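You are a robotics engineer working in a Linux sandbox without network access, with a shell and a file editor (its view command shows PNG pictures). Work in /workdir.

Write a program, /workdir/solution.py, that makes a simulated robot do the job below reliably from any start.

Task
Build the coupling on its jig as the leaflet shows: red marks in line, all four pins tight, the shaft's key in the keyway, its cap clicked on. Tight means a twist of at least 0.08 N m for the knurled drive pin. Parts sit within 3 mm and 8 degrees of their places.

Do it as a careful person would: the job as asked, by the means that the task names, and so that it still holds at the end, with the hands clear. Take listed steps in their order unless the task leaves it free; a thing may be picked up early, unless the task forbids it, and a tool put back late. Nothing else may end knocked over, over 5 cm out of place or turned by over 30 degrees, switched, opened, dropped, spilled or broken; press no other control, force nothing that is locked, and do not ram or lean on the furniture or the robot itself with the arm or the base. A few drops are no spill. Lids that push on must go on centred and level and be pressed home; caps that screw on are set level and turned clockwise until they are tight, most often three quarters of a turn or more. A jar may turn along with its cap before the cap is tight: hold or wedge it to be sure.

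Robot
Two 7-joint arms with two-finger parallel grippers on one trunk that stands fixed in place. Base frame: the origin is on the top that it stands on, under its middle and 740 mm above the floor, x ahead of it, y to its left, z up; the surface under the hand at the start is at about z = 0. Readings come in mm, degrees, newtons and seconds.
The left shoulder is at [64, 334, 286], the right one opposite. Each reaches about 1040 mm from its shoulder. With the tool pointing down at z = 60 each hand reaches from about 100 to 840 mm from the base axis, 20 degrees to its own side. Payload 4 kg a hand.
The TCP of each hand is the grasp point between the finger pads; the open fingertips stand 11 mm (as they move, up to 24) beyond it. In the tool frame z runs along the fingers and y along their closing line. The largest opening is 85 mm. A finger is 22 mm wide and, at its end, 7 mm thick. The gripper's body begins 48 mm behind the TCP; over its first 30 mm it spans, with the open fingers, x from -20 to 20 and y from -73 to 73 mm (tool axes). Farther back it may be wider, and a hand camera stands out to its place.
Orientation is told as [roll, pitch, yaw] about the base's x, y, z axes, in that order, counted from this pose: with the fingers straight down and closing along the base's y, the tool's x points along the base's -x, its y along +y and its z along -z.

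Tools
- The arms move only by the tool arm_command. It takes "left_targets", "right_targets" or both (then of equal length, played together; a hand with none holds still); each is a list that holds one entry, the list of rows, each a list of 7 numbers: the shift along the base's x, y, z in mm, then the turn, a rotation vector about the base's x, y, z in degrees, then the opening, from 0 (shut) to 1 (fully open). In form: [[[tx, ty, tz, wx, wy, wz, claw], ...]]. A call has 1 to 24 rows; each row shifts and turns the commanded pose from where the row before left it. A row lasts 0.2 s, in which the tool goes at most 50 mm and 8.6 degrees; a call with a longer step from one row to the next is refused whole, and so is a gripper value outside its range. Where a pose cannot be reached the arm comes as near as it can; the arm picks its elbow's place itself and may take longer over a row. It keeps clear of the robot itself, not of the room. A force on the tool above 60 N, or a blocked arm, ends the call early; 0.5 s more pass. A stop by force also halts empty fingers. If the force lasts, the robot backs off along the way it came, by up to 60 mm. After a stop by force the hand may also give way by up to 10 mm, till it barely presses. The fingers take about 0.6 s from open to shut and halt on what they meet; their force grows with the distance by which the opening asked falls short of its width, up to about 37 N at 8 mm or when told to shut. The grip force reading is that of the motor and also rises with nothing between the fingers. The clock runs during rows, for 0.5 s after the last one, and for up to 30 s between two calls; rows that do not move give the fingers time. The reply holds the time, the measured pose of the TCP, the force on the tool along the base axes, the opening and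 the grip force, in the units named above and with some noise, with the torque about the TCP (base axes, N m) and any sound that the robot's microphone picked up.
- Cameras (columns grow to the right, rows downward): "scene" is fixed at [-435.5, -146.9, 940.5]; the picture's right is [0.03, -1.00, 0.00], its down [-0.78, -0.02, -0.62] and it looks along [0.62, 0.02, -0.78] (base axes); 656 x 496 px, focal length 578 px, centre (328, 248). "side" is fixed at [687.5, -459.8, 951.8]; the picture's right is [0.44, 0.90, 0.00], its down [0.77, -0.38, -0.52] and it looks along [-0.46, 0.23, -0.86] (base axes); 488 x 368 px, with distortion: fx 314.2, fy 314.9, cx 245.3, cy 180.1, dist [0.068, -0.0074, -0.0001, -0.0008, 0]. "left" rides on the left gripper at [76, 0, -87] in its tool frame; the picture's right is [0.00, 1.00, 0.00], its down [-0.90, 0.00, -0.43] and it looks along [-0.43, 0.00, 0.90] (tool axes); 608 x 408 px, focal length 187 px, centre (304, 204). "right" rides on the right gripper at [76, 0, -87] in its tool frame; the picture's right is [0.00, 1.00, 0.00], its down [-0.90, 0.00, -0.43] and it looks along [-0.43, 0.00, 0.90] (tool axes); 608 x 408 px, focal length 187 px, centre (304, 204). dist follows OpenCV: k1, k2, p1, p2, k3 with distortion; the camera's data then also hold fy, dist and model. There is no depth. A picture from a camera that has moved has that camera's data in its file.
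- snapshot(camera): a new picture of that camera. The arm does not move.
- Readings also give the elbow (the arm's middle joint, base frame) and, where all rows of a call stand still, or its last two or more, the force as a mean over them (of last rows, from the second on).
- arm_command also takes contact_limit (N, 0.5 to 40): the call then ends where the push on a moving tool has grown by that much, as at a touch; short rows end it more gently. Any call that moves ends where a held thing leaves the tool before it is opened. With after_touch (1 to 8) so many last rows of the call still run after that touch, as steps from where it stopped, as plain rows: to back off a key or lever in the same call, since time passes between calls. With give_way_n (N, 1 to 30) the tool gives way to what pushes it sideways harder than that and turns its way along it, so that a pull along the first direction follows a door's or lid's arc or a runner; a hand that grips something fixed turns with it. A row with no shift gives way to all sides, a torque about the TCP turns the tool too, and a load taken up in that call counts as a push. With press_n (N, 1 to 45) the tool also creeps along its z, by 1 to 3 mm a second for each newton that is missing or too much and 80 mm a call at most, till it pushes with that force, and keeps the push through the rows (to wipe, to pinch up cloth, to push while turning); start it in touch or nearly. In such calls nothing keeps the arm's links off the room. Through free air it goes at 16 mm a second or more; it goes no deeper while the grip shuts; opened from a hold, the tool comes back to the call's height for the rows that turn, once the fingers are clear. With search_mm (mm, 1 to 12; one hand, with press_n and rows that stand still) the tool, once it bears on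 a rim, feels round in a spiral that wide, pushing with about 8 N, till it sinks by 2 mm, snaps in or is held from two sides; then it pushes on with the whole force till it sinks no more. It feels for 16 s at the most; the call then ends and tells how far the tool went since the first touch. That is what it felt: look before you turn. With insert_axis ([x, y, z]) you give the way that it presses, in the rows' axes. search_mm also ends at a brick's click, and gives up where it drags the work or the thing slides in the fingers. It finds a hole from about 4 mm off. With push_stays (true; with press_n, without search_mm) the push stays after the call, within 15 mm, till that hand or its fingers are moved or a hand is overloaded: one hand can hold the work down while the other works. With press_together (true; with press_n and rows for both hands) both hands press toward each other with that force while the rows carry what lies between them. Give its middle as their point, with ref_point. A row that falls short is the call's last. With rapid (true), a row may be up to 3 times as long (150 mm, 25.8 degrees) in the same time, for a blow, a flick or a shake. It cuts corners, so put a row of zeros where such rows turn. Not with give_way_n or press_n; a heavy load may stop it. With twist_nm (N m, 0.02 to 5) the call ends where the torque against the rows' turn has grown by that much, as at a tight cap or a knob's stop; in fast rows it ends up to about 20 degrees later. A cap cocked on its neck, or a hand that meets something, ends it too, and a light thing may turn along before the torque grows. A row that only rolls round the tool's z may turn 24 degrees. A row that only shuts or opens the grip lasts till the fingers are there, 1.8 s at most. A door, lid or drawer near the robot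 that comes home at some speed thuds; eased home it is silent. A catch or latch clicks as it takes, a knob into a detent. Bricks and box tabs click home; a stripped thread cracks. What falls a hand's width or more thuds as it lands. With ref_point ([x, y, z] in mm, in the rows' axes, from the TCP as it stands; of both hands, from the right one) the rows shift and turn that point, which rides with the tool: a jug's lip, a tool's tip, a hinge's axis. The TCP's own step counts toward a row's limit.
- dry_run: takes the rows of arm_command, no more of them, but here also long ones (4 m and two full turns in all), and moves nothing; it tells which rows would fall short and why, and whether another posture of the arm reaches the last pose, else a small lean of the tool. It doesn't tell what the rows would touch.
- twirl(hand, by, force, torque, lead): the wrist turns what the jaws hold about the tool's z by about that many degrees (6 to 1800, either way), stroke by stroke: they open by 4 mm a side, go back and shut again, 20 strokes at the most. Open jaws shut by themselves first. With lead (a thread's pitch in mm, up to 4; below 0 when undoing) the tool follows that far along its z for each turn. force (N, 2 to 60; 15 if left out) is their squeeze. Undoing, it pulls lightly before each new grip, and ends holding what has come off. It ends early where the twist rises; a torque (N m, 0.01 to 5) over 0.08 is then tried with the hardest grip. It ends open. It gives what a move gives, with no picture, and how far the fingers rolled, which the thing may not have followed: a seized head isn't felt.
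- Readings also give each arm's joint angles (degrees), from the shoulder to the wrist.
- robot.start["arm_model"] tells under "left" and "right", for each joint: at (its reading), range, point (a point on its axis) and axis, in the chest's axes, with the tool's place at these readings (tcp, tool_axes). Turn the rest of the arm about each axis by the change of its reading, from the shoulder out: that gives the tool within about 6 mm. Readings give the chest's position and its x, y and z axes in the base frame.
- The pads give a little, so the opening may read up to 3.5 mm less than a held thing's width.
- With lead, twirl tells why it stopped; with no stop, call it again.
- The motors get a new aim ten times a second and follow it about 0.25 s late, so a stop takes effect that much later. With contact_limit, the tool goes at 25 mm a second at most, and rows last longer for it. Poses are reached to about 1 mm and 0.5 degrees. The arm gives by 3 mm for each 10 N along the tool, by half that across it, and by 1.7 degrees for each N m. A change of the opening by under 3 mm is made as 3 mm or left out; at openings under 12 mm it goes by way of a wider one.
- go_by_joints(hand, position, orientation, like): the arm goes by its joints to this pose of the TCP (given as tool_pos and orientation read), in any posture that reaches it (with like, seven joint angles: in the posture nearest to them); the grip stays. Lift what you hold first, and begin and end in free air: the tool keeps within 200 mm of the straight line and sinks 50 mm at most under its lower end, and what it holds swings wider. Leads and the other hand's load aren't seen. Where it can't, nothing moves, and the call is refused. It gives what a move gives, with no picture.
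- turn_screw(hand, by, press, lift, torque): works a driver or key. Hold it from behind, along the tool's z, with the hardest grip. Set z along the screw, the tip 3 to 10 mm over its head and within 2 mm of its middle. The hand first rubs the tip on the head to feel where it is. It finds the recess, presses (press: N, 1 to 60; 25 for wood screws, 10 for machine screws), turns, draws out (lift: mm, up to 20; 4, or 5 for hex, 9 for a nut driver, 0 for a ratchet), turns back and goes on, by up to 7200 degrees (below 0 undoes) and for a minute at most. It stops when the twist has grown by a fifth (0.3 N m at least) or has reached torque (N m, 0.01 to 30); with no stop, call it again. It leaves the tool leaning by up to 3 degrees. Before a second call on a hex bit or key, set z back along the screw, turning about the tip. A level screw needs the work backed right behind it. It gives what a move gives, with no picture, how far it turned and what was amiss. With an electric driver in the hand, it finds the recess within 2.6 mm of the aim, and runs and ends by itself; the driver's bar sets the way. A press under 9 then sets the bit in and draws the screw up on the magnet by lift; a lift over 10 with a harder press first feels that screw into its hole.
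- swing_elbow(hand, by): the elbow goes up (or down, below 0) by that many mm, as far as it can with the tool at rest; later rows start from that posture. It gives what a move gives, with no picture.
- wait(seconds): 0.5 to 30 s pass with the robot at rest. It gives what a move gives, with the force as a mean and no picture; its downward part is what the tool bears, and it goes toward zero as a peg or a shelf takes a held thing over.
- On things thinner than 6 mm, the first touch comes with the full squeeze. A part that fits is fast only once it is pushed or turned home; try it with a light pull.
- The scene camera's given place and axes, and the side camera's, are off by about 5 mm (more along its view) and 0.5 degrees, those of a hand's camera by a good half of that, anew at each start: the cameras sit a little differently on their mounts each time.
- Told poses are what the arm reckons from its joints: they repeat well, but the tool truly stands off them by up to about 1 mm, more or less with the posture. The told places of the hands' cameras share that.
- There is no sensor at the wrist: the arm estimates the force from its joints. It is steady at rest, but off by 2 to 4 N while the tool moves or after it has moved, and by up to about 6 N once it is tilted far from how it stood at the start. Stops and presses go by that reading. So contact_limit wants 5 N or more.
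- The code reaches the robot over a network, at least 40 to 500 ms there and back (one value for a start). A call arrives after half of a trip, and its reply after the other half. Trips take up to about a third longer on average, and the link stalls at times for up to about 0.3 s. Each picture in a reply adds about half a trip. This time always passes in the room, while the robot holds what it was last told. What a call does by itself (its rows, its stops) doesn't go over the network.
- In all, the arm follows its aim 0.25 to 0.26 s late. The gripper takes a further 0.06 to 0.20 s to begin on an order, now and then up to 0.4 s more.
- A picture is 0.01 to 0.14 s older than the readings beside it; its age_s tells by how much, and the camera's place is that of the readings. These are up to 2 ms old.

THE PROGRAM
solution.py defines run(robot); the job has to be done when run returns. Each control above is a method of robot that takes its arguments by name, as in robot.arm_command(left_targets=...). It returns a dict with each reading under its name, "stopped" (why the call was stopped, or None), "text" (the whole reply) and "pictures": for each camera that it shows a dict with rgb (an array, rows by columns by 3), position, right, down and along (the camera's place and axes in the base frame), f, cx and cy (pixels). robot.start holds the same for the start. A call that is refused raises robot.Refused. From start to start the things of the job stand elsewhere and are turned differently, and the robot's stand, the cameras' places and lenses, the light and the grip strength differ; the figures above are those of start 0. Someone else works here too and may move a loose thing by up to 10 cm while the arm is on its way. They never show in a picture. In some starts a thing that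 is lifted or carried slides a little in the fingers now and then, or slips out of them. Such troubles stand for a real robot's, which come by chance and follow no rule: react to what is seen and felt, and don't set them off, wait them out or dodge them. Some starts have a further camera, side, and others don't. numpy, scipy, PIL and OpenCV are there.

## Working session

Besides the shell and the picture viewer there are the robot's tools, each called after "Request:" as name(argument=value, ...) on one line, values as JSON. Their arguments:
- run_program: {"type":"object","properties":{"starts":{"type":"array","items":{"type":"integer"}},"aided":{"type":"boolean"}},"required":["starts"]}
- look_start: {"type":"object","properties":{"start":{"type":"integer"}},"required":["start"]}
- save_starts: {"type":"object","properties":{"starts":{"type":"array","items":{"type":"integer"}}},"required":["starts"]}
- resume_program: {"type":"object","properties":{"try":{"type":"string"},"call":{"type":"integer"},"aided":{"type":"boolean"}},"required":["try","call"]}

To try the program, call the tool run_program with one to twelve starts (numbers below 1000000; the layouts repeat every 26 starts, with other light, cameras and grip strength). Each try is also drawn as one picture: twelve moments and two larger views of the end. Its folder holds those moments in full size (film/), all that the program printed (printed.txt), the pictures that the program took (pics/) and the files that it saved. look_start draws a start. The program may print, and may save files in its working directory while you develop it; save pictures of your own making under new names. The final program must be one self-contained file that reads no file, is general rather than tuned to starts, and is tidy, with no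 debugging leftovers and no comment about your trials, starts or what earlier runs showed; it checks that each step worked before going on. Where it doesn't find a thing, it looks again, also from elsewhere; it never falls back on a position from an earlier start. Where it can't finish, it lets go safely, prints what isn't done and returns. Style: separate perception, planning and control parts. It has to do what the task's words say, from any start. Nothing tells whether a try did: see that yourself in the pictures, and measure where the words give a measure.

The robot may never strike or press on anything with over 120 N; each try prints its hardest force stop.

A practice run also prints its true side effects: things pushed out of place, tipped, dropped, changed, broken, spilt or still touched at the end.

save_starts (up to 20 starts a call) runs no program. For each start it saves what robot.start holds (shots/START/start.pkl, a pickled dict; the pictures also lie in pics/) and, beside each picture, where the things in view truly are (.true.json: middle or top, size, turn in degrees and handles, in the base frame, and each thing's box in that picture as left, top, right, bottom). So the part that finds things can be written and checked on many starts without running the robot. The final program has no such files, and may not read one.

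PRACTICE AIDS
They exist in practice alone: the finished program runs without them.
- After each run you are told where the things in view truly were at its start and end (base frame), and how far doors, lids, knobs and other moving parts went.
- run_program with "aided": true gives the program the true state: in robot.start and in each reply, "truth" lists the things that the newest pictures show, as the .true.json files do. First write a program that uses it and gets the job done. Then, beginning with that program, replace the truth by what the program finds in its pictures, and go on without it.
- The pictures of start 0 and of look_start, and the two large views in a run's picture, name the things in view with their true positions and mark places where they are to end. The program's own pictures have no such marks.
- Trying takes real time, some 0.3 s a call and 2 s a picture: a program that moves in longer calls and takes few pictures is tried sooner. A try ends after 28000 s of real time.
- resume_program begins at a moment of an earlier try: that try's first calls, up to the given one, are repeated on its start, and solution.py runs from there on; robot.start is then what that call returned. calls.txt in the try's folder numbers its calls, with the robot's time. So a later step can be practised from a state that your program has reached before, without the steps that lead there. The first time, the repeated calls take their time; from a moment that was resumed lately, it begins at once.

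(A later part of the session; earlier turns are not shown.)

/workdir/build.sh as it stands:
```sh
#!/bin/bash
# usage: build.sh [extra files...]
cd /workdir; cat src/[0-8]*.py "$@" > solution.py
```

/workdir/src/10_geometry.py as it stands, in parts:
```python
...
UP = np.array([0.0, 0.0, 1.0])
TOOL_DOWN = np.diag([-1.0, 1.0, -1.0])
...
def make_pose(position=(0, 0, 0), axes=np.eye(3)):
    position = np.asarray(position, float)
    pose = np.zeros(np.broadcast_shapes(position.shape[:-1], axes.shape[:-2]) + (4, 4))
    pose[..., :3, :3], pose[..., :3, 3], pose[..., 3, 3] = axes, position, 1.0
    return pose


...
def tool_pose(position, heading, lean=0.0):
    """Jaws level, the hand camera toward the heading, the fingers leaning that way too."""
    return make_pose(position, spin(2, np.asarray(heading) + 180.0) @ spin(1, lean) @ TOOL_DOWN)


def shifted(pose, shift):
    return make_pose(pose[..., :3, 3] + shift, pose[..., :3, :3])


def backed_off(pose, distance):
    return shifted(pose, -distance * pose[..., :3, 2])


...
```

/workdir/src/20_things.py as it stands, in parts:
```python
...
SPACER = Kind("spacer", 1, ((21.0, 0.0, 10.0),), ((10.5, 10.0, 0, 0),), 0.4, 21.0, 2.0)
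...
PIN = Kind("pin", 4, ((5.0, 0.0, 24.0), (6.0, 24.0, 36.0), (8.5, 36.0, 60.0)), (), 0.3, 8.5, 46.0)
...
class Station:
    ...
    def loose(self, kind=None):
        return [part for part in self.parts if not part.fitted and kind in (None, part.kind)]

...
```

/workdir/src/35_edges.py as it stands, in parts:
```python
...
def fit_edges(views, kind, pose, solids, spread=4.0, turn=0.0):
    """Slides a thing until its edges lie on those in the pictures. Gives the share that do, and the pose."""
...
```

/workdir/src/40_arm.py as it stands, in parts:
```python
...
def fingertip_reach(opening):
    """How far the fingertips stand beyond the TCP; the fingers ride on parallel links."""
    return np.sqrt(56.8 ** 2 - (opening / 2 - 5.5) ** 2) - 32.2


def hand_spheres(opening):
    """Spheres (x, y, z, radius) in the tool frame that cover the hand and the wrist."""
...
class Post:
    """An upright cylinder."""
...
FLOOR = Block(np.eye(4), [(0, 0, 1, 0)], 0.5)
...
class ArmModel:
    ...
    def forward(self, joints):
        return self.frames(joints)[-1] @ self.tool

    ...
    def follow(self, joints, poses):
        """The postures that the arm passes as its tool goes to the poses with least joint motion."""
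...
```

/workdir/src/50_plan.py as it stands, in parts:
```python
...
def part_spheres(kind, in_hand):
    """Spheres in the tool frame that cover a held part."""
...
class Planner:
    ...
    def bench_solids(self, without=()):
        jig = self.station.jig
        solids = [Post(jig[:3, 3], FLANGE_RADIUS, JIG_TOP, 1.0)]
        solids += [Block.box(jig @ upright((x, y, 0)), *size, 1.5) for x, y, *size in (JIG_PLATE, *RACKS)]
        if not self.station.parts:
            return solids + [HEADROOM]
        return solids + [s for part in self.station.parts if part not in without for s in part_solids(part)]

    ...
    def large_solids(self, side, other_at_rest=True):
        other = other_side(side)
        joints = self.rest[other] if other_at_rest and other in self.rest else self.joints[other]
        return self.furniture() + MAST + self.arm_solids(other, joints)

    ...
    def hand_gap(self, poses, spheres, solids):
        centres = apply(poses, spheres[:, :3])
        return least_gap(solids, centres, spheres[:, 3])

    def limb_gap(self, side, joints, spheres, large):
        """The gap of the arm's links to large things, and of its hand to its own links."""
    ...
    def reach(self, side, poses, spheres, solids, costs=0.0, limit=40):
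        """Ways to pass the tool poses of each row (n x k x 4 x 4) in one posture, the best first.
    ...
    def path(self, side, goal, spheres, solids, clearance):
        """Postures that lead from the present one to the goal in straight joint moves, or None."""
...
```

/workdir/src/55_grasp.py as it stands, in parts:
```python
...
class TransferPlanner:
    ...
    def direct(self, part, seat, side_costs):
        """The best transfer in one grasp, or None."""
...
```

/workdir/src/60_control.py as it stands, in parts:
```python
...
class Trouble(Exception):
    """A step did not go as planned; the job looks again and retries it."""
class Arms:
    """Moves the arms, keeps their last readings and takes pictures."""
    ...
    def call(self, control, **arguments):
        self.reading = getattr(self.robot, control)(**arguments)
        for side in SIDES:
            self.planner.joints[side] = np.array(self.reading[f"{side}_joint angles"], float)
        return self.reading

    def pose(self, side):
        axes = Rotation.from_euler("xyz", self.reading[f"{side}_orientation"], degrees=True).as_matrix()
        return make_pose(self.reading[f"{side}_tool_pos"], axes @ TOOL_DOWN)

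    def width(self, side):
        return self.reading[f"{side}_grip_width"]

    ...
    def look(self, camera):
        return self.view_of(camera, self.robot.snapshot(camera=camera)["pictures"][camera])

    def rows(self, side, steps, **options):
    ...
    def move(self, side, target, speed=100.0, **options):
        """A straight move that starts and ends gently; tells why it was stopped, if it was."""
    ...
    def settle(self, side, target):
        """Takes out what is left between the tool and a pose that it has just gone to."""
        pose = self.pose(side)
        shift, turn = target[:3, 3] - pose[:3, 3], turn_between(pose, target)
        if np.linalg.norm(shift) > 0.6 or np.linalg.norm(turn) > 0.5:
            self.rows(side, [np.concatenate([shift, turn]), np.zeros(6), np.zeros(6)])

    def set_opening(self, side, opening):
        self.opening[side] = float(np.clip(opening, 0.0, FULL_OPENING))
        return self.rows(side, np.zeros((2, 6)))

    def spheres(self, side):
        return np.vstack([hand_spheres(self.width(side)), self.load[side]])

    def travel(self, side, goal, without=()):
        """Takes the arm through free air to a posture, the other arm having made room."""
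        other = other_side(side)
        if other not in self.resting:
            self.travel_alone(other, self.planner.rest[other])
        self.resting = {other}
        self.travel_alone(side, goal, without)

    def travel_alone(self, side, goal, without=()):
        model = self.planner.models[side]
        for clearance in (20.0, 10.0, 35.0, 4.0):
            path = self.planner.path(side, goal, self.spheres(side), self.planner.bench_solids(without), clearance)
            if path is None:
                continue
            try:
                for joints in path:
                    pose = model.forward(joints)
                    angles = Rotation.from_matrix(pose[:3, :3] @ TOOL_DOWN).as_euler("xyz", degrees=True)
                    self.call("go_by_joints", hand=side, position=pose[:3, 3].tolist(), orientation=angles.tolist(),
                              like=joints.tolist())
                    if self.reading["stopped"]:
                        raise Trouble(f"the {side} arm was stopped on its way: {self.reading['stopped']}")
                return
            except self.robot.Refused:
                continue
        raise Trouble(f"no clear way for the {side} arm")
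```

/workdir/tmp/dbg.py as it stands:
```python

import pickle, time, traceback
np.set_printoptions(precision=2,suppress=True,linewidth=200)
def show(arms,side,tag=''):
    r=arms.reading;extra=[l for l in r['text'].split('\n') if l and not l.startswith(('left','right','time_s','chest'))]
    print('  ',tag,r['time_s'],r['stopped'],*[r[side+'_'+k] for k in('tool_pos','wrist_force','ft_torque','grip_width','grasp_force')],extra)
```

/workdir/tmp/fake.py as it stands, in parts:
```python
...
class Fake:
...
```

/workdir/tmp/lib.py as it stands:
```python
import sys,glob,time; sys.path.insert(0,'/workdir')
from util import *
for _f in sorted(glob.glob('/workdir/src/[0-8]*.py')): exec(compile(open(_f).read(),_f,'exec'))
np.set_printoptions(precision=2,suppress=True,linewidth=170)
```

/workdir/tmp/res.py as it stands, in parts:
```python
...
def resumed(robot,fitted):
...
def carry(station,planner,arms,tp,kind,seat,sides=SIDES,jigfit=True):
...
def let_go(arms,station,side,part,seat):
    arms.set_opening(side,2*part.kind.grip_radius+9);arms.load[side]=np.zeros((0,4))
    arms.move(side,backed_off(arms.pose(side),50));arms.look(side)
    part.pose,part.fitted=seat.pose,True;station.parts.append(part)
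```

Request:
resume_program(try="009_start0", call=210, aided=true)

```text
start 0: the program ran to its end; ended at 556 s after 63 calls; force stops 0; side effects: drive pin is still touched; picture: runs/010_start0/film.png
truly, at the start (base frame, mm): buffer bush middle [101.0, -235.0, 12.0], turned 129.0 degrees; buffer bush middle [178.0, -277.0, 12.0], turned 96.0 degrees; buffer bush middle [496.0, -204.0, 12.0], turned 83.0 degrees; buffer bush middle [475.0, -379.0, 12.0], turned -118.0 degrees; centring spigot middle [11.0, -179.0, 17.0], turned 35.0 degrees; bronze spacer middle [243.0, -33.0, 5.0], turned -54.0 degrees; coupling flange middle [-4.0, 194.0, 15.0], turned 73.0 degrees; keyed shaft middle [180.0, -47.0, 38.0], turned 50.0 degrees; shaft cap middle [184.0, 48.0, 9.0], turned 22.0 degrees; knurled drive pin middle [438.0, -160.0, 9.0], turned 92.0 degrees; knurled drive pin middle [190.0, -140.0, 15.0], turned 111.0 degrees; knurled drive pin middle [529.0, -483.0, 9.0], turned 51.0 degrees; knurled drive pin middle [360.0, -299.0, 9.0], turned 156.0 degrees; leaflet middle [531.0, -36.0, 133.0], turned -43.0 degrees
truly, at the end (base frame, mm): buffer bush middle [262.0, -147.0, 58.0], turned 26.0 degrees; buffer bush middle [306.0, -191.0, 58.0], turned 50.0 degrees; buffer bush middle [261.0, -235.0, 58.0], turned 95.0 degrees; buffer bush middle [218.0, -191.0, 58.0], turned 1.0 degrees; centring spigot middle [262.0, -191.0, 63.0], turned 81.0 degrees; bronze spacer middle [262.0, -191.0, 67.0], turned -70.0 degrees; coupling flange middle [262.0, -191.0, 87.0], turned -45.0 degrees; keyed shaft middle [180.0, -47.0, 38.0], turned 50.0 degrees; shaft cap middle [184.0, 48.0, 9.0], turned 22.0 degrees; knurled drive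 pin middle [438.0, -160.0, 9.0], turned 92.0 degrees; knurled drive pin middle [190.0, -140.0, 15.0], turned 111.0 degrees; knurled drive pin middle [528.0, -482.0, 77.0], turned 128.0 degrees; knurled drive pin middle [360.0, -299.0, 9.0], turned 156.0 degrees; buffer box middle [219.0, 417.0, 26.0], turned -37.0 degrees
 -1.4, -0.5] [0.29, 0.22, -0.16] 62.0 0.1 []
   shut 463.6 None [243.1, -33.6, 24.2] [2.5, -1.4, -0.7] [0.29, 0.22, -0.16] 42.0 37.6 []
[[-0.38 -0.93 -0.01  0.04]
 [-0.93  0.38  0.   -0.14]
 [-0.    0.01 -1.   24.2 ]
 [ 0.    0.    0.    1.  ]]
   lifted 465.9 None [243.4, -33.1, 94.5] [1.3, -1.1, -2.6] [0.55, 0.12, 0.01] 42.0 35.8 []
   hover 468.9 None [261.7, -190.6, 146.5] [2.0, -1.0, -2.3] [0.24, 0.2, -0.21] 42.0 36.9 []
  jig 0.7142857142857143 [-0.05  0.01  0.  ]
   in 476.3 None [261.5, -191.4, 86.4] [2.1, -1.8, 0.1] [0.44, 0.21, -0.07] 42.0 37.0 []
     foot [ 0.03 -0.54 -0.1 ]
flange right [ -4.97 192.96  15.  ] [ 0.  0. -1.] [ 0.  0. -1.]
  refined 0.7138964577656676 [0.28 0.33 0.  ]
   down 512.6 None [-4.5, 193.3, 37.3] [2.2, 1.8, -0.6] [-0.44, 0.13, 0.01] 60.5 0.0 []
   shut 514.0 None [-4.5, 193.3, 37.5] [3.0, 1.6, -0.5] [-0.46, 0.0, 0.03] 41.5 36.8 []
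[[-0.13 -0.99 -0.    0.22]
 [-0.99  0.13 -0.01  0.38]
 [ 0.01  0.   -1.   37.5 ]
 [ 0.    0.    0.    1.  ]]
   lifted 516.3 None [-4.6, 193.7, 107.9] [0.7, 1.0, -5.0] [-0.35, -0.07, -0.09] 41.5 36.7 []
   hover 526.7 None [261.9, -191.4, 160.5] [2.1, 0.4, -6.2] [-0.26, 0.25, 0.02] 41.5 37.0 []
   in 532.8 None [261.2, -191.1, 109.9] [0.9, 2.6, -2.0] [-0.45, 0.06, 0.18] 41.5 36.7 []
     foot [-0.19  0.24  0.1 ]
pin right [ 530.07 -482.51    8.5 ] [ 0.46  0.53 -0.71] [-0.35  0.61 -0.71]
  refined 0.4888888888888889 [-5.16  1.83  0.  ]
   down 550.8 None [510.4, -506.0, 27.4] [1.9, -1.5, -2.0] [0.12, 0.06, 0.35] 37.2 0.1 []
   shut 552.4 None [510.3, -506.1, 27.6] [2.1, 0.2, -1.0] [-0.09, 0.19, 0.3] 17.2 37.2 []
[[ 0.71  0.   -0.71 28.15]
 [ 0.   -1.   -0.    0.12]
 [-0.71  0.   -0.71 55.31]
 [ 0.    0.    0.    1.  ]]
   lifted 554.8 None [510.8, -505.2, 96.1] [0.9, 0.3, -2.4] [-0.14, 0.04, -0.1] 17.2 37.3 []
Traceback (most recent call last):
  File "solution.py", line 1437, in run
    side,part,P,rep=carry(station,planner,arms,tp,kind,seat,jigfit=kind is SPACER)
                    ~~~~~^^^^^^^^^^^^^^^^^^^^^^^^^^^^^^^^^^^^^^^^^^^^^^^^^^^^^^^^^
  File "solution.py", line 1423, in carry
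    arms.travel(side,t.place.joints);show(arms,side,'hover');v=arms.look(side);J=station.jig
    ~~~~~~~~~~~^^^^^^^^^^^^^^^^^^^^^
  File "solution.py", line 1299, in travel
    self.travel_alone(side, goal, without)
    ~~~~~~~~~~~~~~~~~^^^^^^^^^^^^^^^^^^^^^
  File "solution.py", line 1318, in travel_alone
    raise Trouble(f"no clear way for the {side} arm")
<run_path>.Trouble: no clear way for the right arm
```

```bash
cd /workdir && tail -12 runs/010_start0/calls.txt; ls runs/010_start0/pics | tail -30; cat > tmp/sheet.py <<'EOF'
import sys,cv2,numpy as np
# sheet.py out cols scale x0 y0 x1 y1 files...
out,cols,sc=sys.argv[1],int(sys.argv[2]),float(sys.argv[3]);x0,y0,x1,y1=map(int,sys.argv[4:8])
ims=[]
for f in sys.argv[8:]:
    im=cv2.imread(f)[y0:y1,x0:x1];im=(255*(im/255.)**.7).astype(np.uint8);im=cv2.resize(im,None,fx=sc,fy=sc,interpolation=cv2.INTER_CUBIC)
    cv2.putText(im,f.split('/')[-1][:-4],(3,14),0,.5,(0,255,255),1);ims.append(im)
while len(ims)%cols: ims.append(ims[0]*0)
cv2.imwrite(out,np.vstack([np.hstack(ims[i:i+cols]) for i in range(0,len(ims),cols)]))
EOF
python3 tmp/sheet.py tmp/a.png 4 1.6 204 110 404 330 $(ls runs/010_start0/pics/*.png | tail -16)
```

```text
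258 536.3 s arm_command
259 536.6 s snapshot
260 539.9 s arm_command
261 544.8 s go_by_joints
262 545.1 s snapshot
263 546.9 s arm_command
264 548.2 s arm_command
265 550.8 s arm_command
266 552.4 s arm_command
267 552.6 s snapshot
268 554.8 s arm_command
269 555.0 s snapshot
260_left.json
260_left.png
262_left.json
262_left.png
265_left.json
265_left.png
267_left.json
267_left.png
271_left.json
271_left.png
281_right.json
281_right.png
286_right.json
286_right.png
288_right.json
288_right.png
292_right.json
292_right.png
295_right.json
295_right.png
298_right.json
298_right.png
301_right.json
301_right.png
304_right.json
304_right.png
309_right.json
309_right.png
311_right.json
311_right.png
```

View /workdir/tmp/a.png

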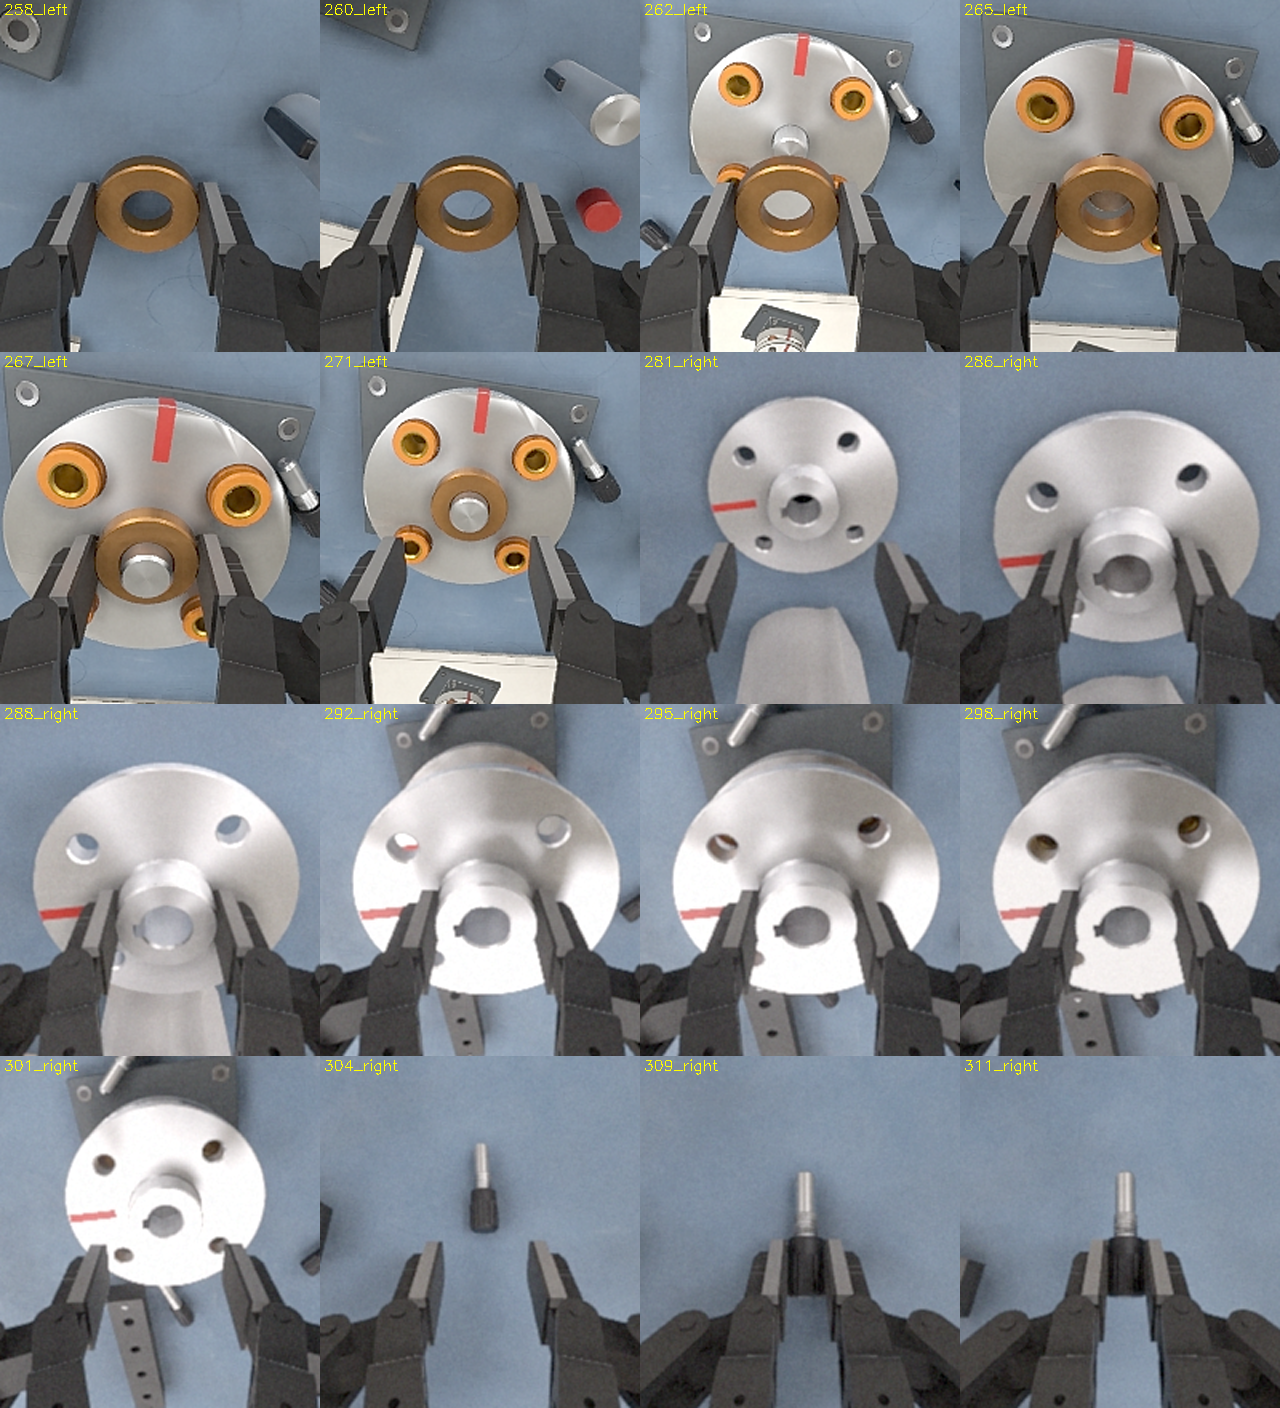

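```bash
cd /workdir && cat > tmp/t12.py <<'EOF'
exec(open('/workdir/tmp/fake.py').read());exec(open('/workdir/tmp/res.py').read())
R=Fake(0);R.wait=lambda seconds:R.r
station,planner,arms,eyes,tp,seats=resumed(R,7)
kind,seat=seats[7]
arms.travel('right',planner.rest['right'])
T=[(tp.direct(p,seat,{'right':0.}),p) for p in station.loose(kind)]
for t,part in T:
    if not t: print(part.middle,None);continue
    print(part.middle,t.cost,t.pick.joints,t.place.joints)
    m=planner.models['right'];q=t.pick.joints
    for P in t.pick.poses[1:]: q,_=m.follow(q,P)
    planner.joints['right']=q;hold=np.linalg.inv(t.pick.poses[4])@part.pose
    sp=np.vstack([hand_spheres(17),part_spheres(kind,hold)]);large=planner.large_solids('right',False)
    for j in (q,t.place.joints): print(planner.hand_gap(m.forward(j[None]),sp,planner.bench_solids([part])+large+[FLOOR]),planner.limb_gap('right',j[None],sp,large))
    for c in (20,10,4):
        t0=time.time();print(c,planner.path('right',t.place.joints,sp,planner.bench_solids([part]),c),time.time()-t0)
EOF
python3 tmp/t12.py
```

```text
[ 438.73 -157.71    8.5 ] 2.04525975173662 [-10.49  36.56   0.   122.06 -58.2   42.16 147.3 ] [-22.9   32.4    0.   120.87 -30.36  77.4  -16.11]
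[40.] [40.]
[26.73] [40.]
20 [array([-22.9 ,  32.4 ,   0.  , 120.87, -30.36,  77.4 , -16.11])] 0.015461444854736328
10 [array([-22.9 ,  32.4 ,   0.  , 120.87, -30.36,  77.4 , -16.11])] 0.020370960235595703
4 [array([-22.9 ,  32.4 ,   0.  , 120.87, -30.36,  77.4 , -16.11])] 0.02056717872619629
[ 358.61 -298.89    8.5 ] 2.13633965650649 [-21.46  59.71 -23.33  78.9    3.77  86.67 155.01] [-19.24  24.08   0.   123.78 -29.04  71.73 -21.42]
[40.] [40.]
[26.73] [40.]
20 [array([-19.24,  24.08,   0.  , 123.78, -29.04,  71.73, -21.42])] 0.013154029846191406
10 [array([-19.24,  24.08,   0.  , 123.78, -29.04,  71.73, -21.42])] 0.012636899948120117
4 [array([-19.24,  24.08,   0.  , 123.78, -29.04,  71.73, -21.42])] 0.013091325759887695
[ 530.07 -482.51    8.5 ] 1.8397852374208679 [-53.15  48.47   0.   103.11 -55.93  56.56 146.1 ] [-19.24  24.08   0.   123.78 -29.04  71.73 -21.42]
[40.] [40.]
[26.73] [40.]
20 [array([-19.24,  24.08,   0.  , 123.78, -29.04,  71.73, -21.42])] 0.011945009231567383
10 [array([-19.24,  24.08,   0.  , 123.78, -29.04,  71.73, -21.42])] 0.012079715728759766
4 [array([-19.24,  24.08,   0.  , 123.78, -29.04,  71.73, -21.42])] 0.012028217315673828
[ 189.58 -141.85   13.09] None
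```

```bash
cd /workdir && cat >> tmp/dbg.py <<'EOF'
_call=Arms.call
def _logged(self,control,**a):
    try: return _call(self,control,**a)
    except self.robot.Refused as e: print('REFUSED',control,e,{k:np.round(v,1).tolist() if not isinstance(v,str) else v for k,v in a.items()},self.planner.joints);raise
Arms.call=_logged
EOF
cat > tmp/exp2.py <<'EOF'
def run(robot):
    try:
        station,planner,arms,eyes,tp,seats=resumed(robot,7)
        for kind,seat in seats[7:8]:
            side,part,P,rep=carry(station,planner,arms,tp,kind,seat,jigfit=kind is SPACER)
            arms.move(side,shifted(P,-1*UP),10,contact_limit=8);rep('in')
            if arms.pose(side)[2,3]-P[2,3]>2+seat.short:
                arms.rows(side,np.zeros((8,6)),press_n=12,insert_axis=[0,0,-1],search_mm=3);rep('search')
            arms.look(side)
            let_go(arms,station,side,part,seat)
    except Exception: print(traceback.format_exc())
EOF
./build.sh tmp/dbg.py tmp/res.py tmp/exp2.py
```

```text
(no output)
```

Request:
resume_program(try="010_start0", call=259, aided=true)

```text
start 0: the program ran to its end; ended at 582 s after 23 calls; force stops 0; side effects: none; picture: runs/011_start0/film.png
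truly, at the start (base frame, mm): buffer bush middle [101.0, -235.0, 12.0], turned 129.0 degrees; buffer bush middle [178.0, -277.0, 12.0], turned 96.0 degrees; buffer bush middle [496.0, -204.0, 12.0], turned 83.0 degrees; buffer bush middle [475.0, -379.0, 12.0], turned -118.0 degrees; centring spigot middle [11.0, -179.0, 17.0], turned 35.0 degrees; bronze spacer middle [243.0, -33.0, 5.0], turned -54.0 degrees; coupling flange middle [-4.0, 194.0, 15.0], turned 73.0 degrees; keyed shaft middle [180.0, -47.0, 38.0], turned 50.0 degrees; shaft cap middle [184.0, 48.0, 9.0], turned 22.0 degrees; knurled drive pin middle [438.0, -160.0, 9.0], turned 92.0 degrees; knurled drive pin middle [190.0, -140.0, 15.0], turned 111.0 degrees; knurled drive pin middle [529.0, -483.0, 9.0], turned 51.0 degrees; knurled drive pin middle [360.0, -299.0, 9.0], turned 156.0 degrees; leaflet middle [531.0, -36.0, 133.0], turned -43.0 degrees
truly, at the end (base frame, mm): buffer bush middle [262.0, -147.0, 58.0], turned 26.0 degrees; buffer bush middle [306.0, -191.0, 58.0], turned 50.0 degrees; buffer bush middle [261.0, -235.0, 58.0], turned 95.0 degrees; buffer bush middle [218.0, -191.0, 58.0], turned 1.0 degrees; centring spigot middle [262.0, -191.0, 63.0], turned 81.0 degrees; bronze spacer middle [262.0, -191.0, 67.0], turned -69.0 degrees; coupling flange middle [262.0, -190.0, 87.0], turned -33.0 degrees; keyed shaft middle [180.0, -47.0, 38.0], turned 50.0 degrees; shaft cap middle [184.0, 48.0, 9.0], turned 22.0 degrees; knurled drive pin middle [438.0, -160.0, 9.0], turned 92.0 degrees; knurled drive pin middle [190.0, -140.0, 15.0], turned 111.0 degrees; knurled drive pin middle [554.0, -577.0, 9.0], turned 40.0 degrees; knurled drive pin middle [360.0, -299.0, 9.0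], turned 156.0 degrees; leaflet middle [531.0, -36.0, 133.0], turned -43.0 degrees; buffer box middle [219.0, 417.0, 26.0], turned -37.0 degrees
pin right [ 530.07 -482.51    8.5 ] [ 0.46  0.53 -0.71] [-0.35  0.61 -0.71]
  refined 0.42962962962962964 [-5.35  1.71  0.  ]
   down 553.7 None [510.6, -505.6, 26.7] [0.7, -1.8, -1.9] [0.09, -0.14, 0.24] 37.2 0.0 []
   shut 556.6 None [509.5, -506.0, 27.1] [1.4, 0.2, -1.1] [-0.18, 0.06, 0.12] 17.2 36.9 []
[[ 0.71  0.   -0.71 28.62]
 [-0.   -1.   -0.    0.52]
 [-0.71  0.   -0.71 55.07]
 [ 0.    0.    0.    1.  ]]
   lifted 559.0 stopped in row 6 (right hand): the held thing left the tool; the commanded pose is now the measured one [510.4, -505.6, 97.1] [2.0, -0.2, -2.7] [0.06, 0.05, 0.05] 0.0 28.3 ['stopped in row 6 (right hand): the held thing left the tool; the commanded pose is now the measured one']
   hover 568.5 None [270.9, -251.5, 185.3] [1.2, 0.6, -1.4] [-0.01, 0.18, 0.26] 0.0 27.9 []
   in 577.6 None [271.9, -251.1, 108.2] [2.2, -0.1, 3.9] [-0.26, 0.25, 0.36] 0.0 26.9 []
     foot [0.25 0.19 0.85]
```

```bash
cd /workdir && ls runs/011_start0/pics | tail -14; python3 tmp/sheet.py tmp/a.png 3 1.0 104 20 504 400 $(ls runs/011_start0/pics/*.png | tail -7 | head -6); cat > tmp/exp2.py <<'EOF'
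def run(robot):
    try:
        station,planner,arms,eyes,tp,seats=resumed(robot,7)
        arms.opening['right']=0;arms.resting={'left'}
        print(planner.joints)
        arms.travel('right',np.array([-19.24,24.08,0.,123.78,-29.04,71.73,-21.42]));show(arms,'right')
    except Exception: print(traceback.format_exc())
EOF
./build.sh tmp/dbg.py tmp/res.py tmp/exp2.py
```

```text
307_right.json
307_right.png
314_right.json
314_right.png
316_right.json
316_right.png
318_right.json
318_right.png
321_right.json
321_right.png
323_right.json
323_right.png
326_right.json
326_right.png
```

View /workdir/tmp/a.png

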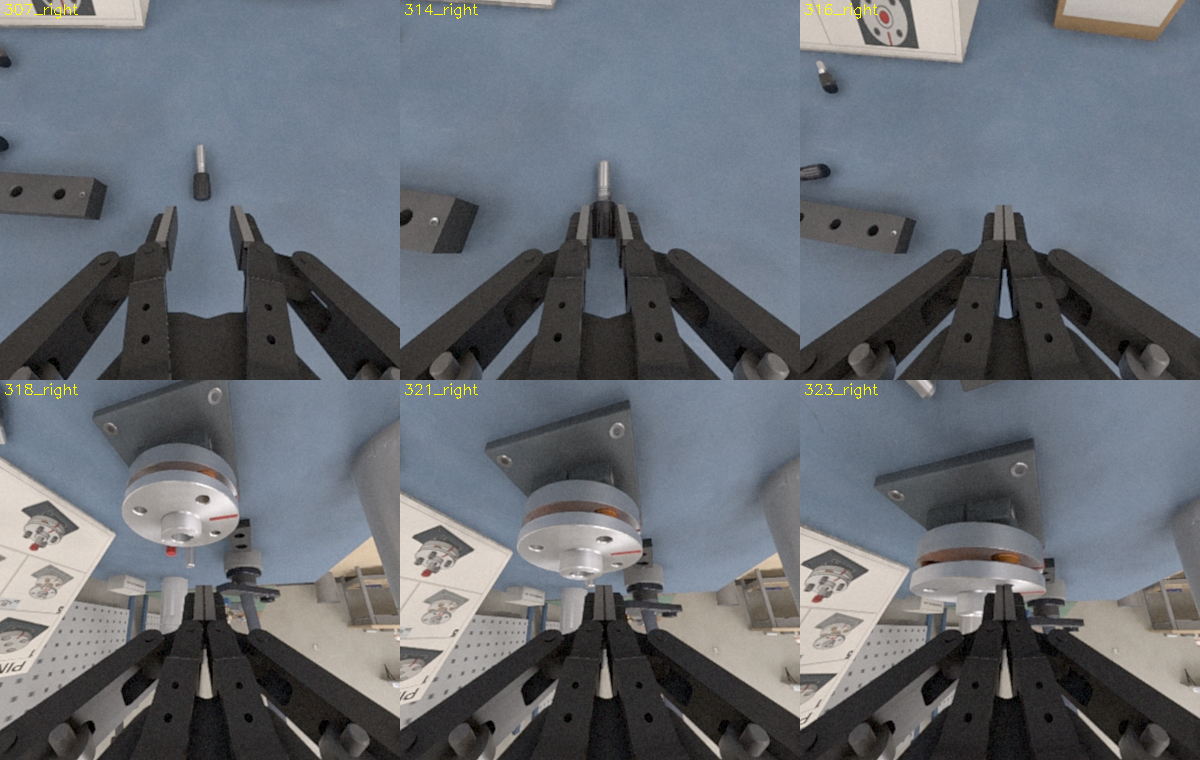

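Request:
resume_program(try="010_start0", call=269, aided=true)

```text
start 0: the program ran to its end; ended at 558 s after 5 calls; force stops 0; side effects: drive pin is still touched; picture: runs/012_start0/film.png
truly, at the start (base frame, mm): buffer bush middle [101.0, -235.0, 12.0], turned 129.0 degrees; buffer bush middle [178.0, -277.0, 12.0], turned 96.0 degrees; buffer bush middle [496.0, -204.0, 12.0], turned 83.0 degrees; buffer bush middle [475.0, -379.0, 12.0], turned -118.0 degrees; centring spigot middle [11.0, -179.0, 17.0], turned 35.0 degrees; bronze spacer middle [243.0, -33.0, 5.0], turned -54.0 degrees; coupling flange middle [-4.0, 194.0, 15.0], turned 73.0 degrees; keyed shaft middle [180.0, -47.0, 38.0], turned 50.0 degrees; shaft cap middle [184.0, 48.0, 9.0], turned 22.0 degrees; knurled drive pin middle [438.0, -160.0, 9.0], turned 92.0 degrees; knurled drive pin middle [190.0, -140.0, 15.0], turned 111.0 degrees; knurled drive pin middle [529.0, -483.0, 9.0], turned 51.0 degrees; knurled drive pin middle [360.0, -299.0, 9.0], turned 156.0 degrees; leaflet middle [531.0, -36.0, 133.0], turned -43.0 degrees
truly, at the end (base frame, mm): coupling flange middle [262.0, -191.0, 87.0], turned -45.0 degrees; keyed shaft middle [180.0, -47.0, 38.0], turned 50.0 degrees; shaft cap middle [184.0, 48.0, 9.0], turned 22.0 degrees; knurled drive pin middle [438.0, -160.0, 9.0], turned 92.0 degrees; knurled drive pin middle [190.0, -140.0, 15.0], turned 111.0 degrees; knurled drive pin middle [528.0, -482.0, 77.0], turned 128.0 degrees; knurled drive pin middle [360.0, -299.0, 9.0], turned 156.0 degrees; buffer box middle [219.0, 417.0, 26.0], turned -37.0 degrees
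{'left': array([ 14.7, -28. ,   0.1, 100. ,  -0.2, 100.1,   0.2]), 'right': array([-49. ,  46.4,  -2. ,  99.9, -52.1,  58.5, 140.2])}
REFUSED go_by_joints it found no way there; nothing moved {'hand': 'right', 'position': [271.0, -251.1, 184.9], 'orientation': [-0.0, -45.0, 120.1], 'like': [-19.2, 24.1, 0.0, 123.8, -29.0, 71.7, -21.4]} {'left': array([ 14.7, -28. ,   0.1, 100. ,  -0.2, 100.1,   0.2]), 'right': array([-49. ,  46.4,  -2. ,  99.9, -52.1,  58.5, 140.2])}
REFUSED go_by_joints it found no way there; nothing moved {'hand': 'right', 'position': [271.0, -251.1, 184.9], 'orientation': [-0.0, -45.0, 120.1], 'like': [-19.2, 24.1, 0.0, 123.8, -29.0, 71.7, -21.4]} {'left': array([ 14.7, -28. ,   0.1, 100. ,  -0.2, 100.1,   0.2]), 'right': array([-49. ,  46.4,  -2. ,  99.9, -52.1,  58.5, 140.2])}
REFUSED go_by_joints it found no way there; nothing moved {'hand': 'right', 'position': [271.0, -251.1, 184.9], 'orientation': [-0.0, -45.0, 120.1], 'like': [-19.2, 24.1, 0.0, 123.8, -29.0, 71.7, -21.4]} {'left': array([ 14.7, -28. ,   0.1, 100. ,  -0.2, 100.1,   0.2]), 'right': array([-49. ,  46.4,  -2. ,  99.9, -52.1,  58.5, 140.2])}
REFUSED go_by_joints it found no way there; nothing moved {'hand': 'right', 'position': [271.0, -251.1, 184.9], 'orientation': [-0.0, -45.0, 120.1], 'like': [-19.2, 24.1, 0.0, 123.8, -29.0, 71.7, -21.4]} {'left': array([ 14.7, -28. ,   0.1, 100. ,  -0.2, 100.1,   0.2]), 'right': array([-49. ,  46.4,  -2. ,  99.9, -52.1,  58.5, 140.2])}
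Traceback (most recent call last):
  File "solution.py", line 1443, in run
    arms.travel('right',np.array([-19.24,24.08,0.,123.78,-29.04,71.73,-21.42]));show(arms,'right')
    ~~~~~~~~~~~^^^^^^^^^^^^^^^^^^^^^^^^^^^^^^^^^^^^^^^^^^^^^^^^^^^^^^^^^^^^^^^^
  File "solution.py", line 1299, in travel
    self.travel_alone(side, goal, without)
    ~~~~~~~~~~~~~~~~~^^^^^^^^^^^^^^^^^^^^^
  File "solution.py", line 1318, in travel_alone
    raise Trouble(f"no clear way for the {side} arm")
<run_path>.Trouble: no clear way for the right arm
```

```bash
cd /workdir && cat > tmp/exp2.py <<'EOF'
def run(robot):
    try:
        station,planner,arms,eyes,tp,seats=resumed(robot,7)
        arms.opening['right']=0;arms.resting={'left'};m=planner.models['right']
        a=planner.joints['right'].copy();b=np.array([-19.24,24.08,0.,123.78,-29.04,71.73,-21.42])
        def go(q,tag,like=True):
            pose=m.forward(q);angles=Rotation.from_matrix(pose[:3,:3]@TOOL_DOWN).as_euler('xyz',degrees=True)
            try:
                _call(arms,'go_by_joints',hand='right',position=pose[:3,3].tolist(),orientation=angles.tolist(),**({'like':q.tolist()} if like else {}));print(tag,'ok',pose[:3,3],arms.reading['time_s'],arms.width('right'),arms.reading['stopped'],planner.joints['right']-q);return True
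            except robot.Refused as e: print(tag,'refused',pose[:3,3],e);return False
        t=0
        while t<1:
            for u in (1,.75,.5,.35,.2,.1,.05):
                n=min(1,t+u)
                if go(a+n*(b-a),(t,n)): t=n;break
            else: break
    except Exception: print(traceback.format_exc())
EOF
./build.sh tmp/dbg.py tmp/res.py tmp/exp2.py
```

```text
(no output)
```

Request:
resume_program(try="010_start0", call=269, aided=true)

```text
start 0: the program ran to its end; ended at 567 s after 4 calls; force stops 0; side effects: drive pin is still touched; picture: runs/013_start0/film.png
truly, at the start (base frame, mm): buffer bush middle [101.0, -235.0, 12.0], turned 129.0 degrees; buffer bush middle [178.0, -277.0, 12.0], turned 96.0 degrees; buffer bush middle [496.0, -204.0, 12.0], turned 83.0 degrees; buffer bush middle [475.0, -379.0, 12.0], turned -118.0 degrees; centring spigot middle [11.0, -179.0, 17.0], turned 35.0 degrees; bronze spacer middle [243.0, -33.0, 5.0], turned -54.0 degrees; coupling flange middle [-4.0, 194.0, 15.0], turned 73.0 degrees; keyed shaft middle [180.0, -47.0, 38.0], turned 50.0 degrees; shaft cap middle [184.0, 48.0, 9.0], turned 22.0 degrees; knurled drive pin middle [438.0, -160.0, 9.0], turned 92.0 degrees; knurled drive pin middle [190.0, -140.0, 15.0], turned 111.0 degrees; knurled drive pin middle [529.0, -483.0, 9.0], turned 51.0 degrees; knurled drive pin middle [360.0, -299.0, 9.0], turned 156.0 degrees; leaflet middle [531.0, -36.0, 133.0], turned -43.0 degrees
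truly, at the end (base frame, mm): buffer bush middle [261.0, -235.0, 58.0], turned 95.0 degrees; coupling flange middle [262.0, -191.0, 87.0], turned -45.0 degrees; keyed shaft middle [180.0, -47.0, 38.0], turned 50.0 degrees; shaft cap middle [184.0, 48.0, 9.0], turned 22.0 degrees; knurled drive pin middle [438.0, -160.0, 9.0], turned 92.0 degrees; knurled drive pin middle [190.0, -140.0, 15.0], turned 111.0 degrees; knurled drive pin middle [262.0, -235.0, 156.0], turned -59.0 degrees; knurled drive pin middle [360.0, -299.0, 9.0], turned 156.0 degrees; leaflet middle [531.0, -36.0, 133.0], turned -43.0 degrees; buffer box middle [219.0, 417.0, 26.0], turned -37.0 degrees
(0, 1) refused [ 270.99 -251.11  184.86] it found no way there; nothing moved
(0, 0.75) ok [ 348.22 -286.85  164.09] 563.7 17.2 None [ 0.38  0.04  0.8   0.09 -0.3   0.28  0.72]
(0.75, 1) ok [ 270.99 -251.11  184.86] 566.7 17.2 None [ 0.14  0.12  0.4  -0.08 -0.06  0.27  0.52]
```

```bash
cd /workdir && tail -3 runs/013_start0/calls.txt; python3 - <<'EOF'
s=open('/workdir/src/60_control.py').read()
a=s.index('    def travel_alone')
s=s[:a]+'''    def travel_alone(self, side, goal, without=()):
        for clearance in (20.0, 10.0, 35.0, 4.0):
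            path = self.planner.path(side, goal, self.spheres(side), self.planner.bench_solids(without), clearance)
            if path is not None and all(self._swing(side, joints) for joints in path):
                return
        raise Trouble(f"no clear way for the {side} arm")

    def _swing(self, side, joints, halvings=3):
        """One straight joint move, taken in halves where the robot refuses it whole."""
        pose = self.planner.models[side].forward(joints)
        angles = Rotation.from_matrix(pose[:3, :3] @ TOOL_DOWN).as_euler("xyz", degrees=True)
        try:
            self.call("go_by_joints", hand=side, position=pose[:3, 3].tolist(), orientation=angles.tolist(),
                      like=joints.tolist())
        except self.robot.Refused:
            middle = (self.planner.joints[side] + joints) / 2
            return halvings > 0 and all(self._swing(side, goal, halvings - 1) for goal in (middle, joints))
        if self.reading["stopped"]:
            raise Trouble(f"the {side} arm was stopped on its way: {self.reading['stopped']}")
        return True
'''
open('/workdir/src/60_control.py','w').write(s)
EOF
cat > tmp/exp2.py <<'EOF'
def tr(arms,name):
    r=arms.robot.snapshot(camera='right')
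    print('     truth',[(t['name'][:9],t['centre'],t['yaw'],t['tilt']) for t in r.get('truth',[]) if name in t['name'] and t['centre'][2]>60 or 'flange' in t['name']])
def run(robot):
    try:
        station,planner,arms,eyes,tp,seats=resumed(robot,7);side='right'
        arms.opening['right']=0;arms.resting={'left'};m=planner.models['right']
        kind,seat=seats[7]
        hold=make_pose([28.15,0,55.31],np.array([[.7071,0,-.7071],[0,-1,0],[-.7071,0,-.7071]]))
        R=arms.pose(side)[:3,:3];foot=seat.pose[:3,3];P=make_pose(foot-R@hold[:3,3],R)
        rep=lambda tag:(show(arms,side,tag),print('     foot',(arms.pose(side)@hold)[:3,3]-foot),tr(arms,'pin'))
        rep('hover')
        arms.move(side,shifted(P,40*UP));arms.settle(side,shifted(P,40*UP));rep('above')
        arms.move(side,shifted(P,6*UP),10,contact_limit=6);rep('in')
        if arms.pose(side)[2,3]-P[2,3]>15:
            arms.rows(side,np.zeros((8,6)),press_n=10,insert_axis=[0,0,-1],search_mm=3);rep('search')
        arms.set_opening(side,25);rep('open')
        arms.move(side,backed_off(arms.pose(side),50));rep('back')
    except Exception: print(traceback.format_exc())
EOF
./build.sh tmp/dbg.py tmp/res.py tmp/exp2.py
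```

```text
270 556.4 s wait
271 563.7 s go_by_joints
272 566.7 s go_by_joints
```

Request:
resume_program(try="013_start0", call=273, aided=true)

```text
refused: call: 1 to 272 in that try
```

Request:
resume_program(try="013_start0", call=272, aided=true)

```text
start 0: the program ran to its end; ended at 580 s after 11 calls; force stops 0; side effects: none; picture: runs/014_start0/film.png
truly, at the start (base frame, mm): buffer bush middle [101.0, -235.0, 12.0], turned 129.0 degrees; buffer bush middle [178.0, -277.0, 12.0], turned 96.0 degrees; buffer bush middle [496.0, -204.0, 12.0], turned 83.0 degrees; buffer bush middle [475.0, -379.0, 12.0], turned -118.0 degrees; centring spigot middle [11.0, -179.0, 17.0], turned 35.0 degrees; bronze spacer middle [243.0, -33.0, 5.0], turned -54.0 degrees; coupling flange middle [-4.0, 194.0, 15.0], turned 73.0 degrees; keyed shaft middle [180.0, -47.0, 38.0], turned 50.0 degrees; shaft cap middle [184.0, 48.0, 9.0], turned 22.0 degrees; knurled drive pin middle [438.0, -160.0, 9.0], turned 92.0 degrees; knurled drive pin middle [190.0, -140.0, 15.0], turned 111.0 degrees; knurled drive pin middle [529.0, -483.0, 9.0], turned 51.0 degrees; knurled drive pin middle [360.0, -299.0, 9.0], turned 156.0 degrees; leaflet middle [531.0, -36.0, 133.0], turned -43.0 degrees
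truly, at the end (base frame, mm): buffer bush middle [262.0, -235.0, 58.0], turned 92.0 degrees; coupling flange middle [262.0, -191.0, 87.0], turned -45.0 degrees; keyed shaft middle [180.0, -47.0, 38.0], turned 50.0 degrees; shaft cap middle [184.0, 48.0, 9.0], turned 22.0 degrees; knurled drive pin middle [438.0, -160.0, 9.0], turned 92.0 degrees; knurled drive pin middle [190.0, -140.0, 15.0], turned 111.0 degrees; knurled drive pin middle [262.0, -235.0, 85.0], turned -59.0 degrees; knurled drive pin middle [360.0, -299.0, 9.0], turned 156.0 degrees; leaflet middle [531.0, -36.0, 133.0], turned -43.0 degrees; buffer box middle [219.0, 417.0, 26.0], turned -37.0 degrees
   hover 567.7 None [271.3, -251.2, 184.4] [1.3, 1.4, -0.7] [-0.23, 0.15, 0.25] 17.2 36.3 []
     foot [-0.08  0.36 77.08]
     truth [('coupling ', [262.0, -191.0, 87.0], -45.0, 0), ('knurled d', [262.0, -235.0, 155.0], -59.0, 0)]
   above 571.0 None [271.6, -251.5, 147.2] [0.0, 1.1, -1.8] [-0.15, 0.03, 0.07] 17.2 36.8 []
     foot [ 0.22  0.06 39.88]
     truth [('coupling ', [262.0, -191.0, 87.0], -45.0, 0), ('knurled d', [262.0, -235.0, 118.0], -59.0, 0)]
   in 575.9 None [271.3, -251.5, 114.4] [0.5, -0.4, 2.9] [0.01, 0.06, 0.31] 17.2 37.0 []
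     foot [-0.1   0.16  7.12]
     truth [('coupling ', [262.0, -191.0, 87.0], -45.0, 0), ('knurled d', [262.0, -235.0, 85.0], -59.0, 0)]
   open 577.6 None [271.6, -251.4, 113.3] [2.7, 1.0, -0.3] [-0.13, 0.26, 0.43] 25.2 0.1 []
     foot [0.15 0.35 6.05]
     truth [('coupling ', [262.0, -191.0, 87.0], -45.0, 0), ('knurled d', [262.0, -235.0, 85.0], -59.0, 0)]
   back 579.7 None [289.6, -282.5, 148.4] [0.7, 1.6, -1.0] [-0.21, 0.24, 0.26] 25.2 0.0 []
     foot [ 18.41 -30.95  41.05]
     truth [('coupling ', [262.0, -191.0, 87.0], -45.0, 0), ('knurled d', [262.0, -235.0, 85.0], -59.0, 0)]
```

```bash
cd /workdir && tail -1 runs/014_start0/calls.txt; cat >> tmp/res.py <<'EOF'
def tr(arms,name,cam='right'):
    r=arms.robot.snapshot(camera=cam)
    print('     truth',[(t['name'][:9],t['centre'],t['yaw'],t['tilt']) for t in r.get('truth',[]) if name in t['name'] and t['centre'][2]>60 or 'flange' in t['name']])
EOF
cat > tmp/exp2.py <<'EOF'
def run(robot):
    try:
        station,planner,arms,eyes,tp,seats=resumed(robot,8);side='right'
        arms.resting={'left'};m=planner.models['right']
        kind,seat=seats[7];pin=[p for p in station.parts if p.fitted and p.kind is PIN][0];pin.pose=shifted(pin.pose,7*UP)
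        foot=seat.pose[:3,3];G=tool_pose(foot*[1,1,0]+UP*(104+fingertip_reach(17)),np.arange(0,360,15.))
        poses=np.stack([backed_off(G,50),G],1)
        w=planner.reach(side,poses,[hand_spheres(27)]*2,[],0.)[0];print(w.joints)
        arms.set_opening(side,27);arms.travel(side,w.joints)
        v=arms.look(side);q,F=fit_edges([v],PIN,pin.pose,[Post(station.jig[:3,3],60,83,0)],3);print(q,F[:3,3]-pin.pose[:3,3])
        G=shifted(w.poses[1],F[:3,3]-pin.pose[:3,3])
        arms.move(side,G,25,contact_limit=6);arms.settle(side,G);show(arms,side,'down');tr(arms,'pin')
        for i in range(5):
            arms.call('twirl',hand=side,by=360,force=15,torque=0.15);show(arms,side,'twirl');print(planner.joints[side]);tr(arms,'pin')
    except Exception: print(traceback.format_exc())
EOF
./build.sh tmp/dbg.py tmp/res.py tmp/exp2.py
```

```text
283 580.0 s snapshot
```

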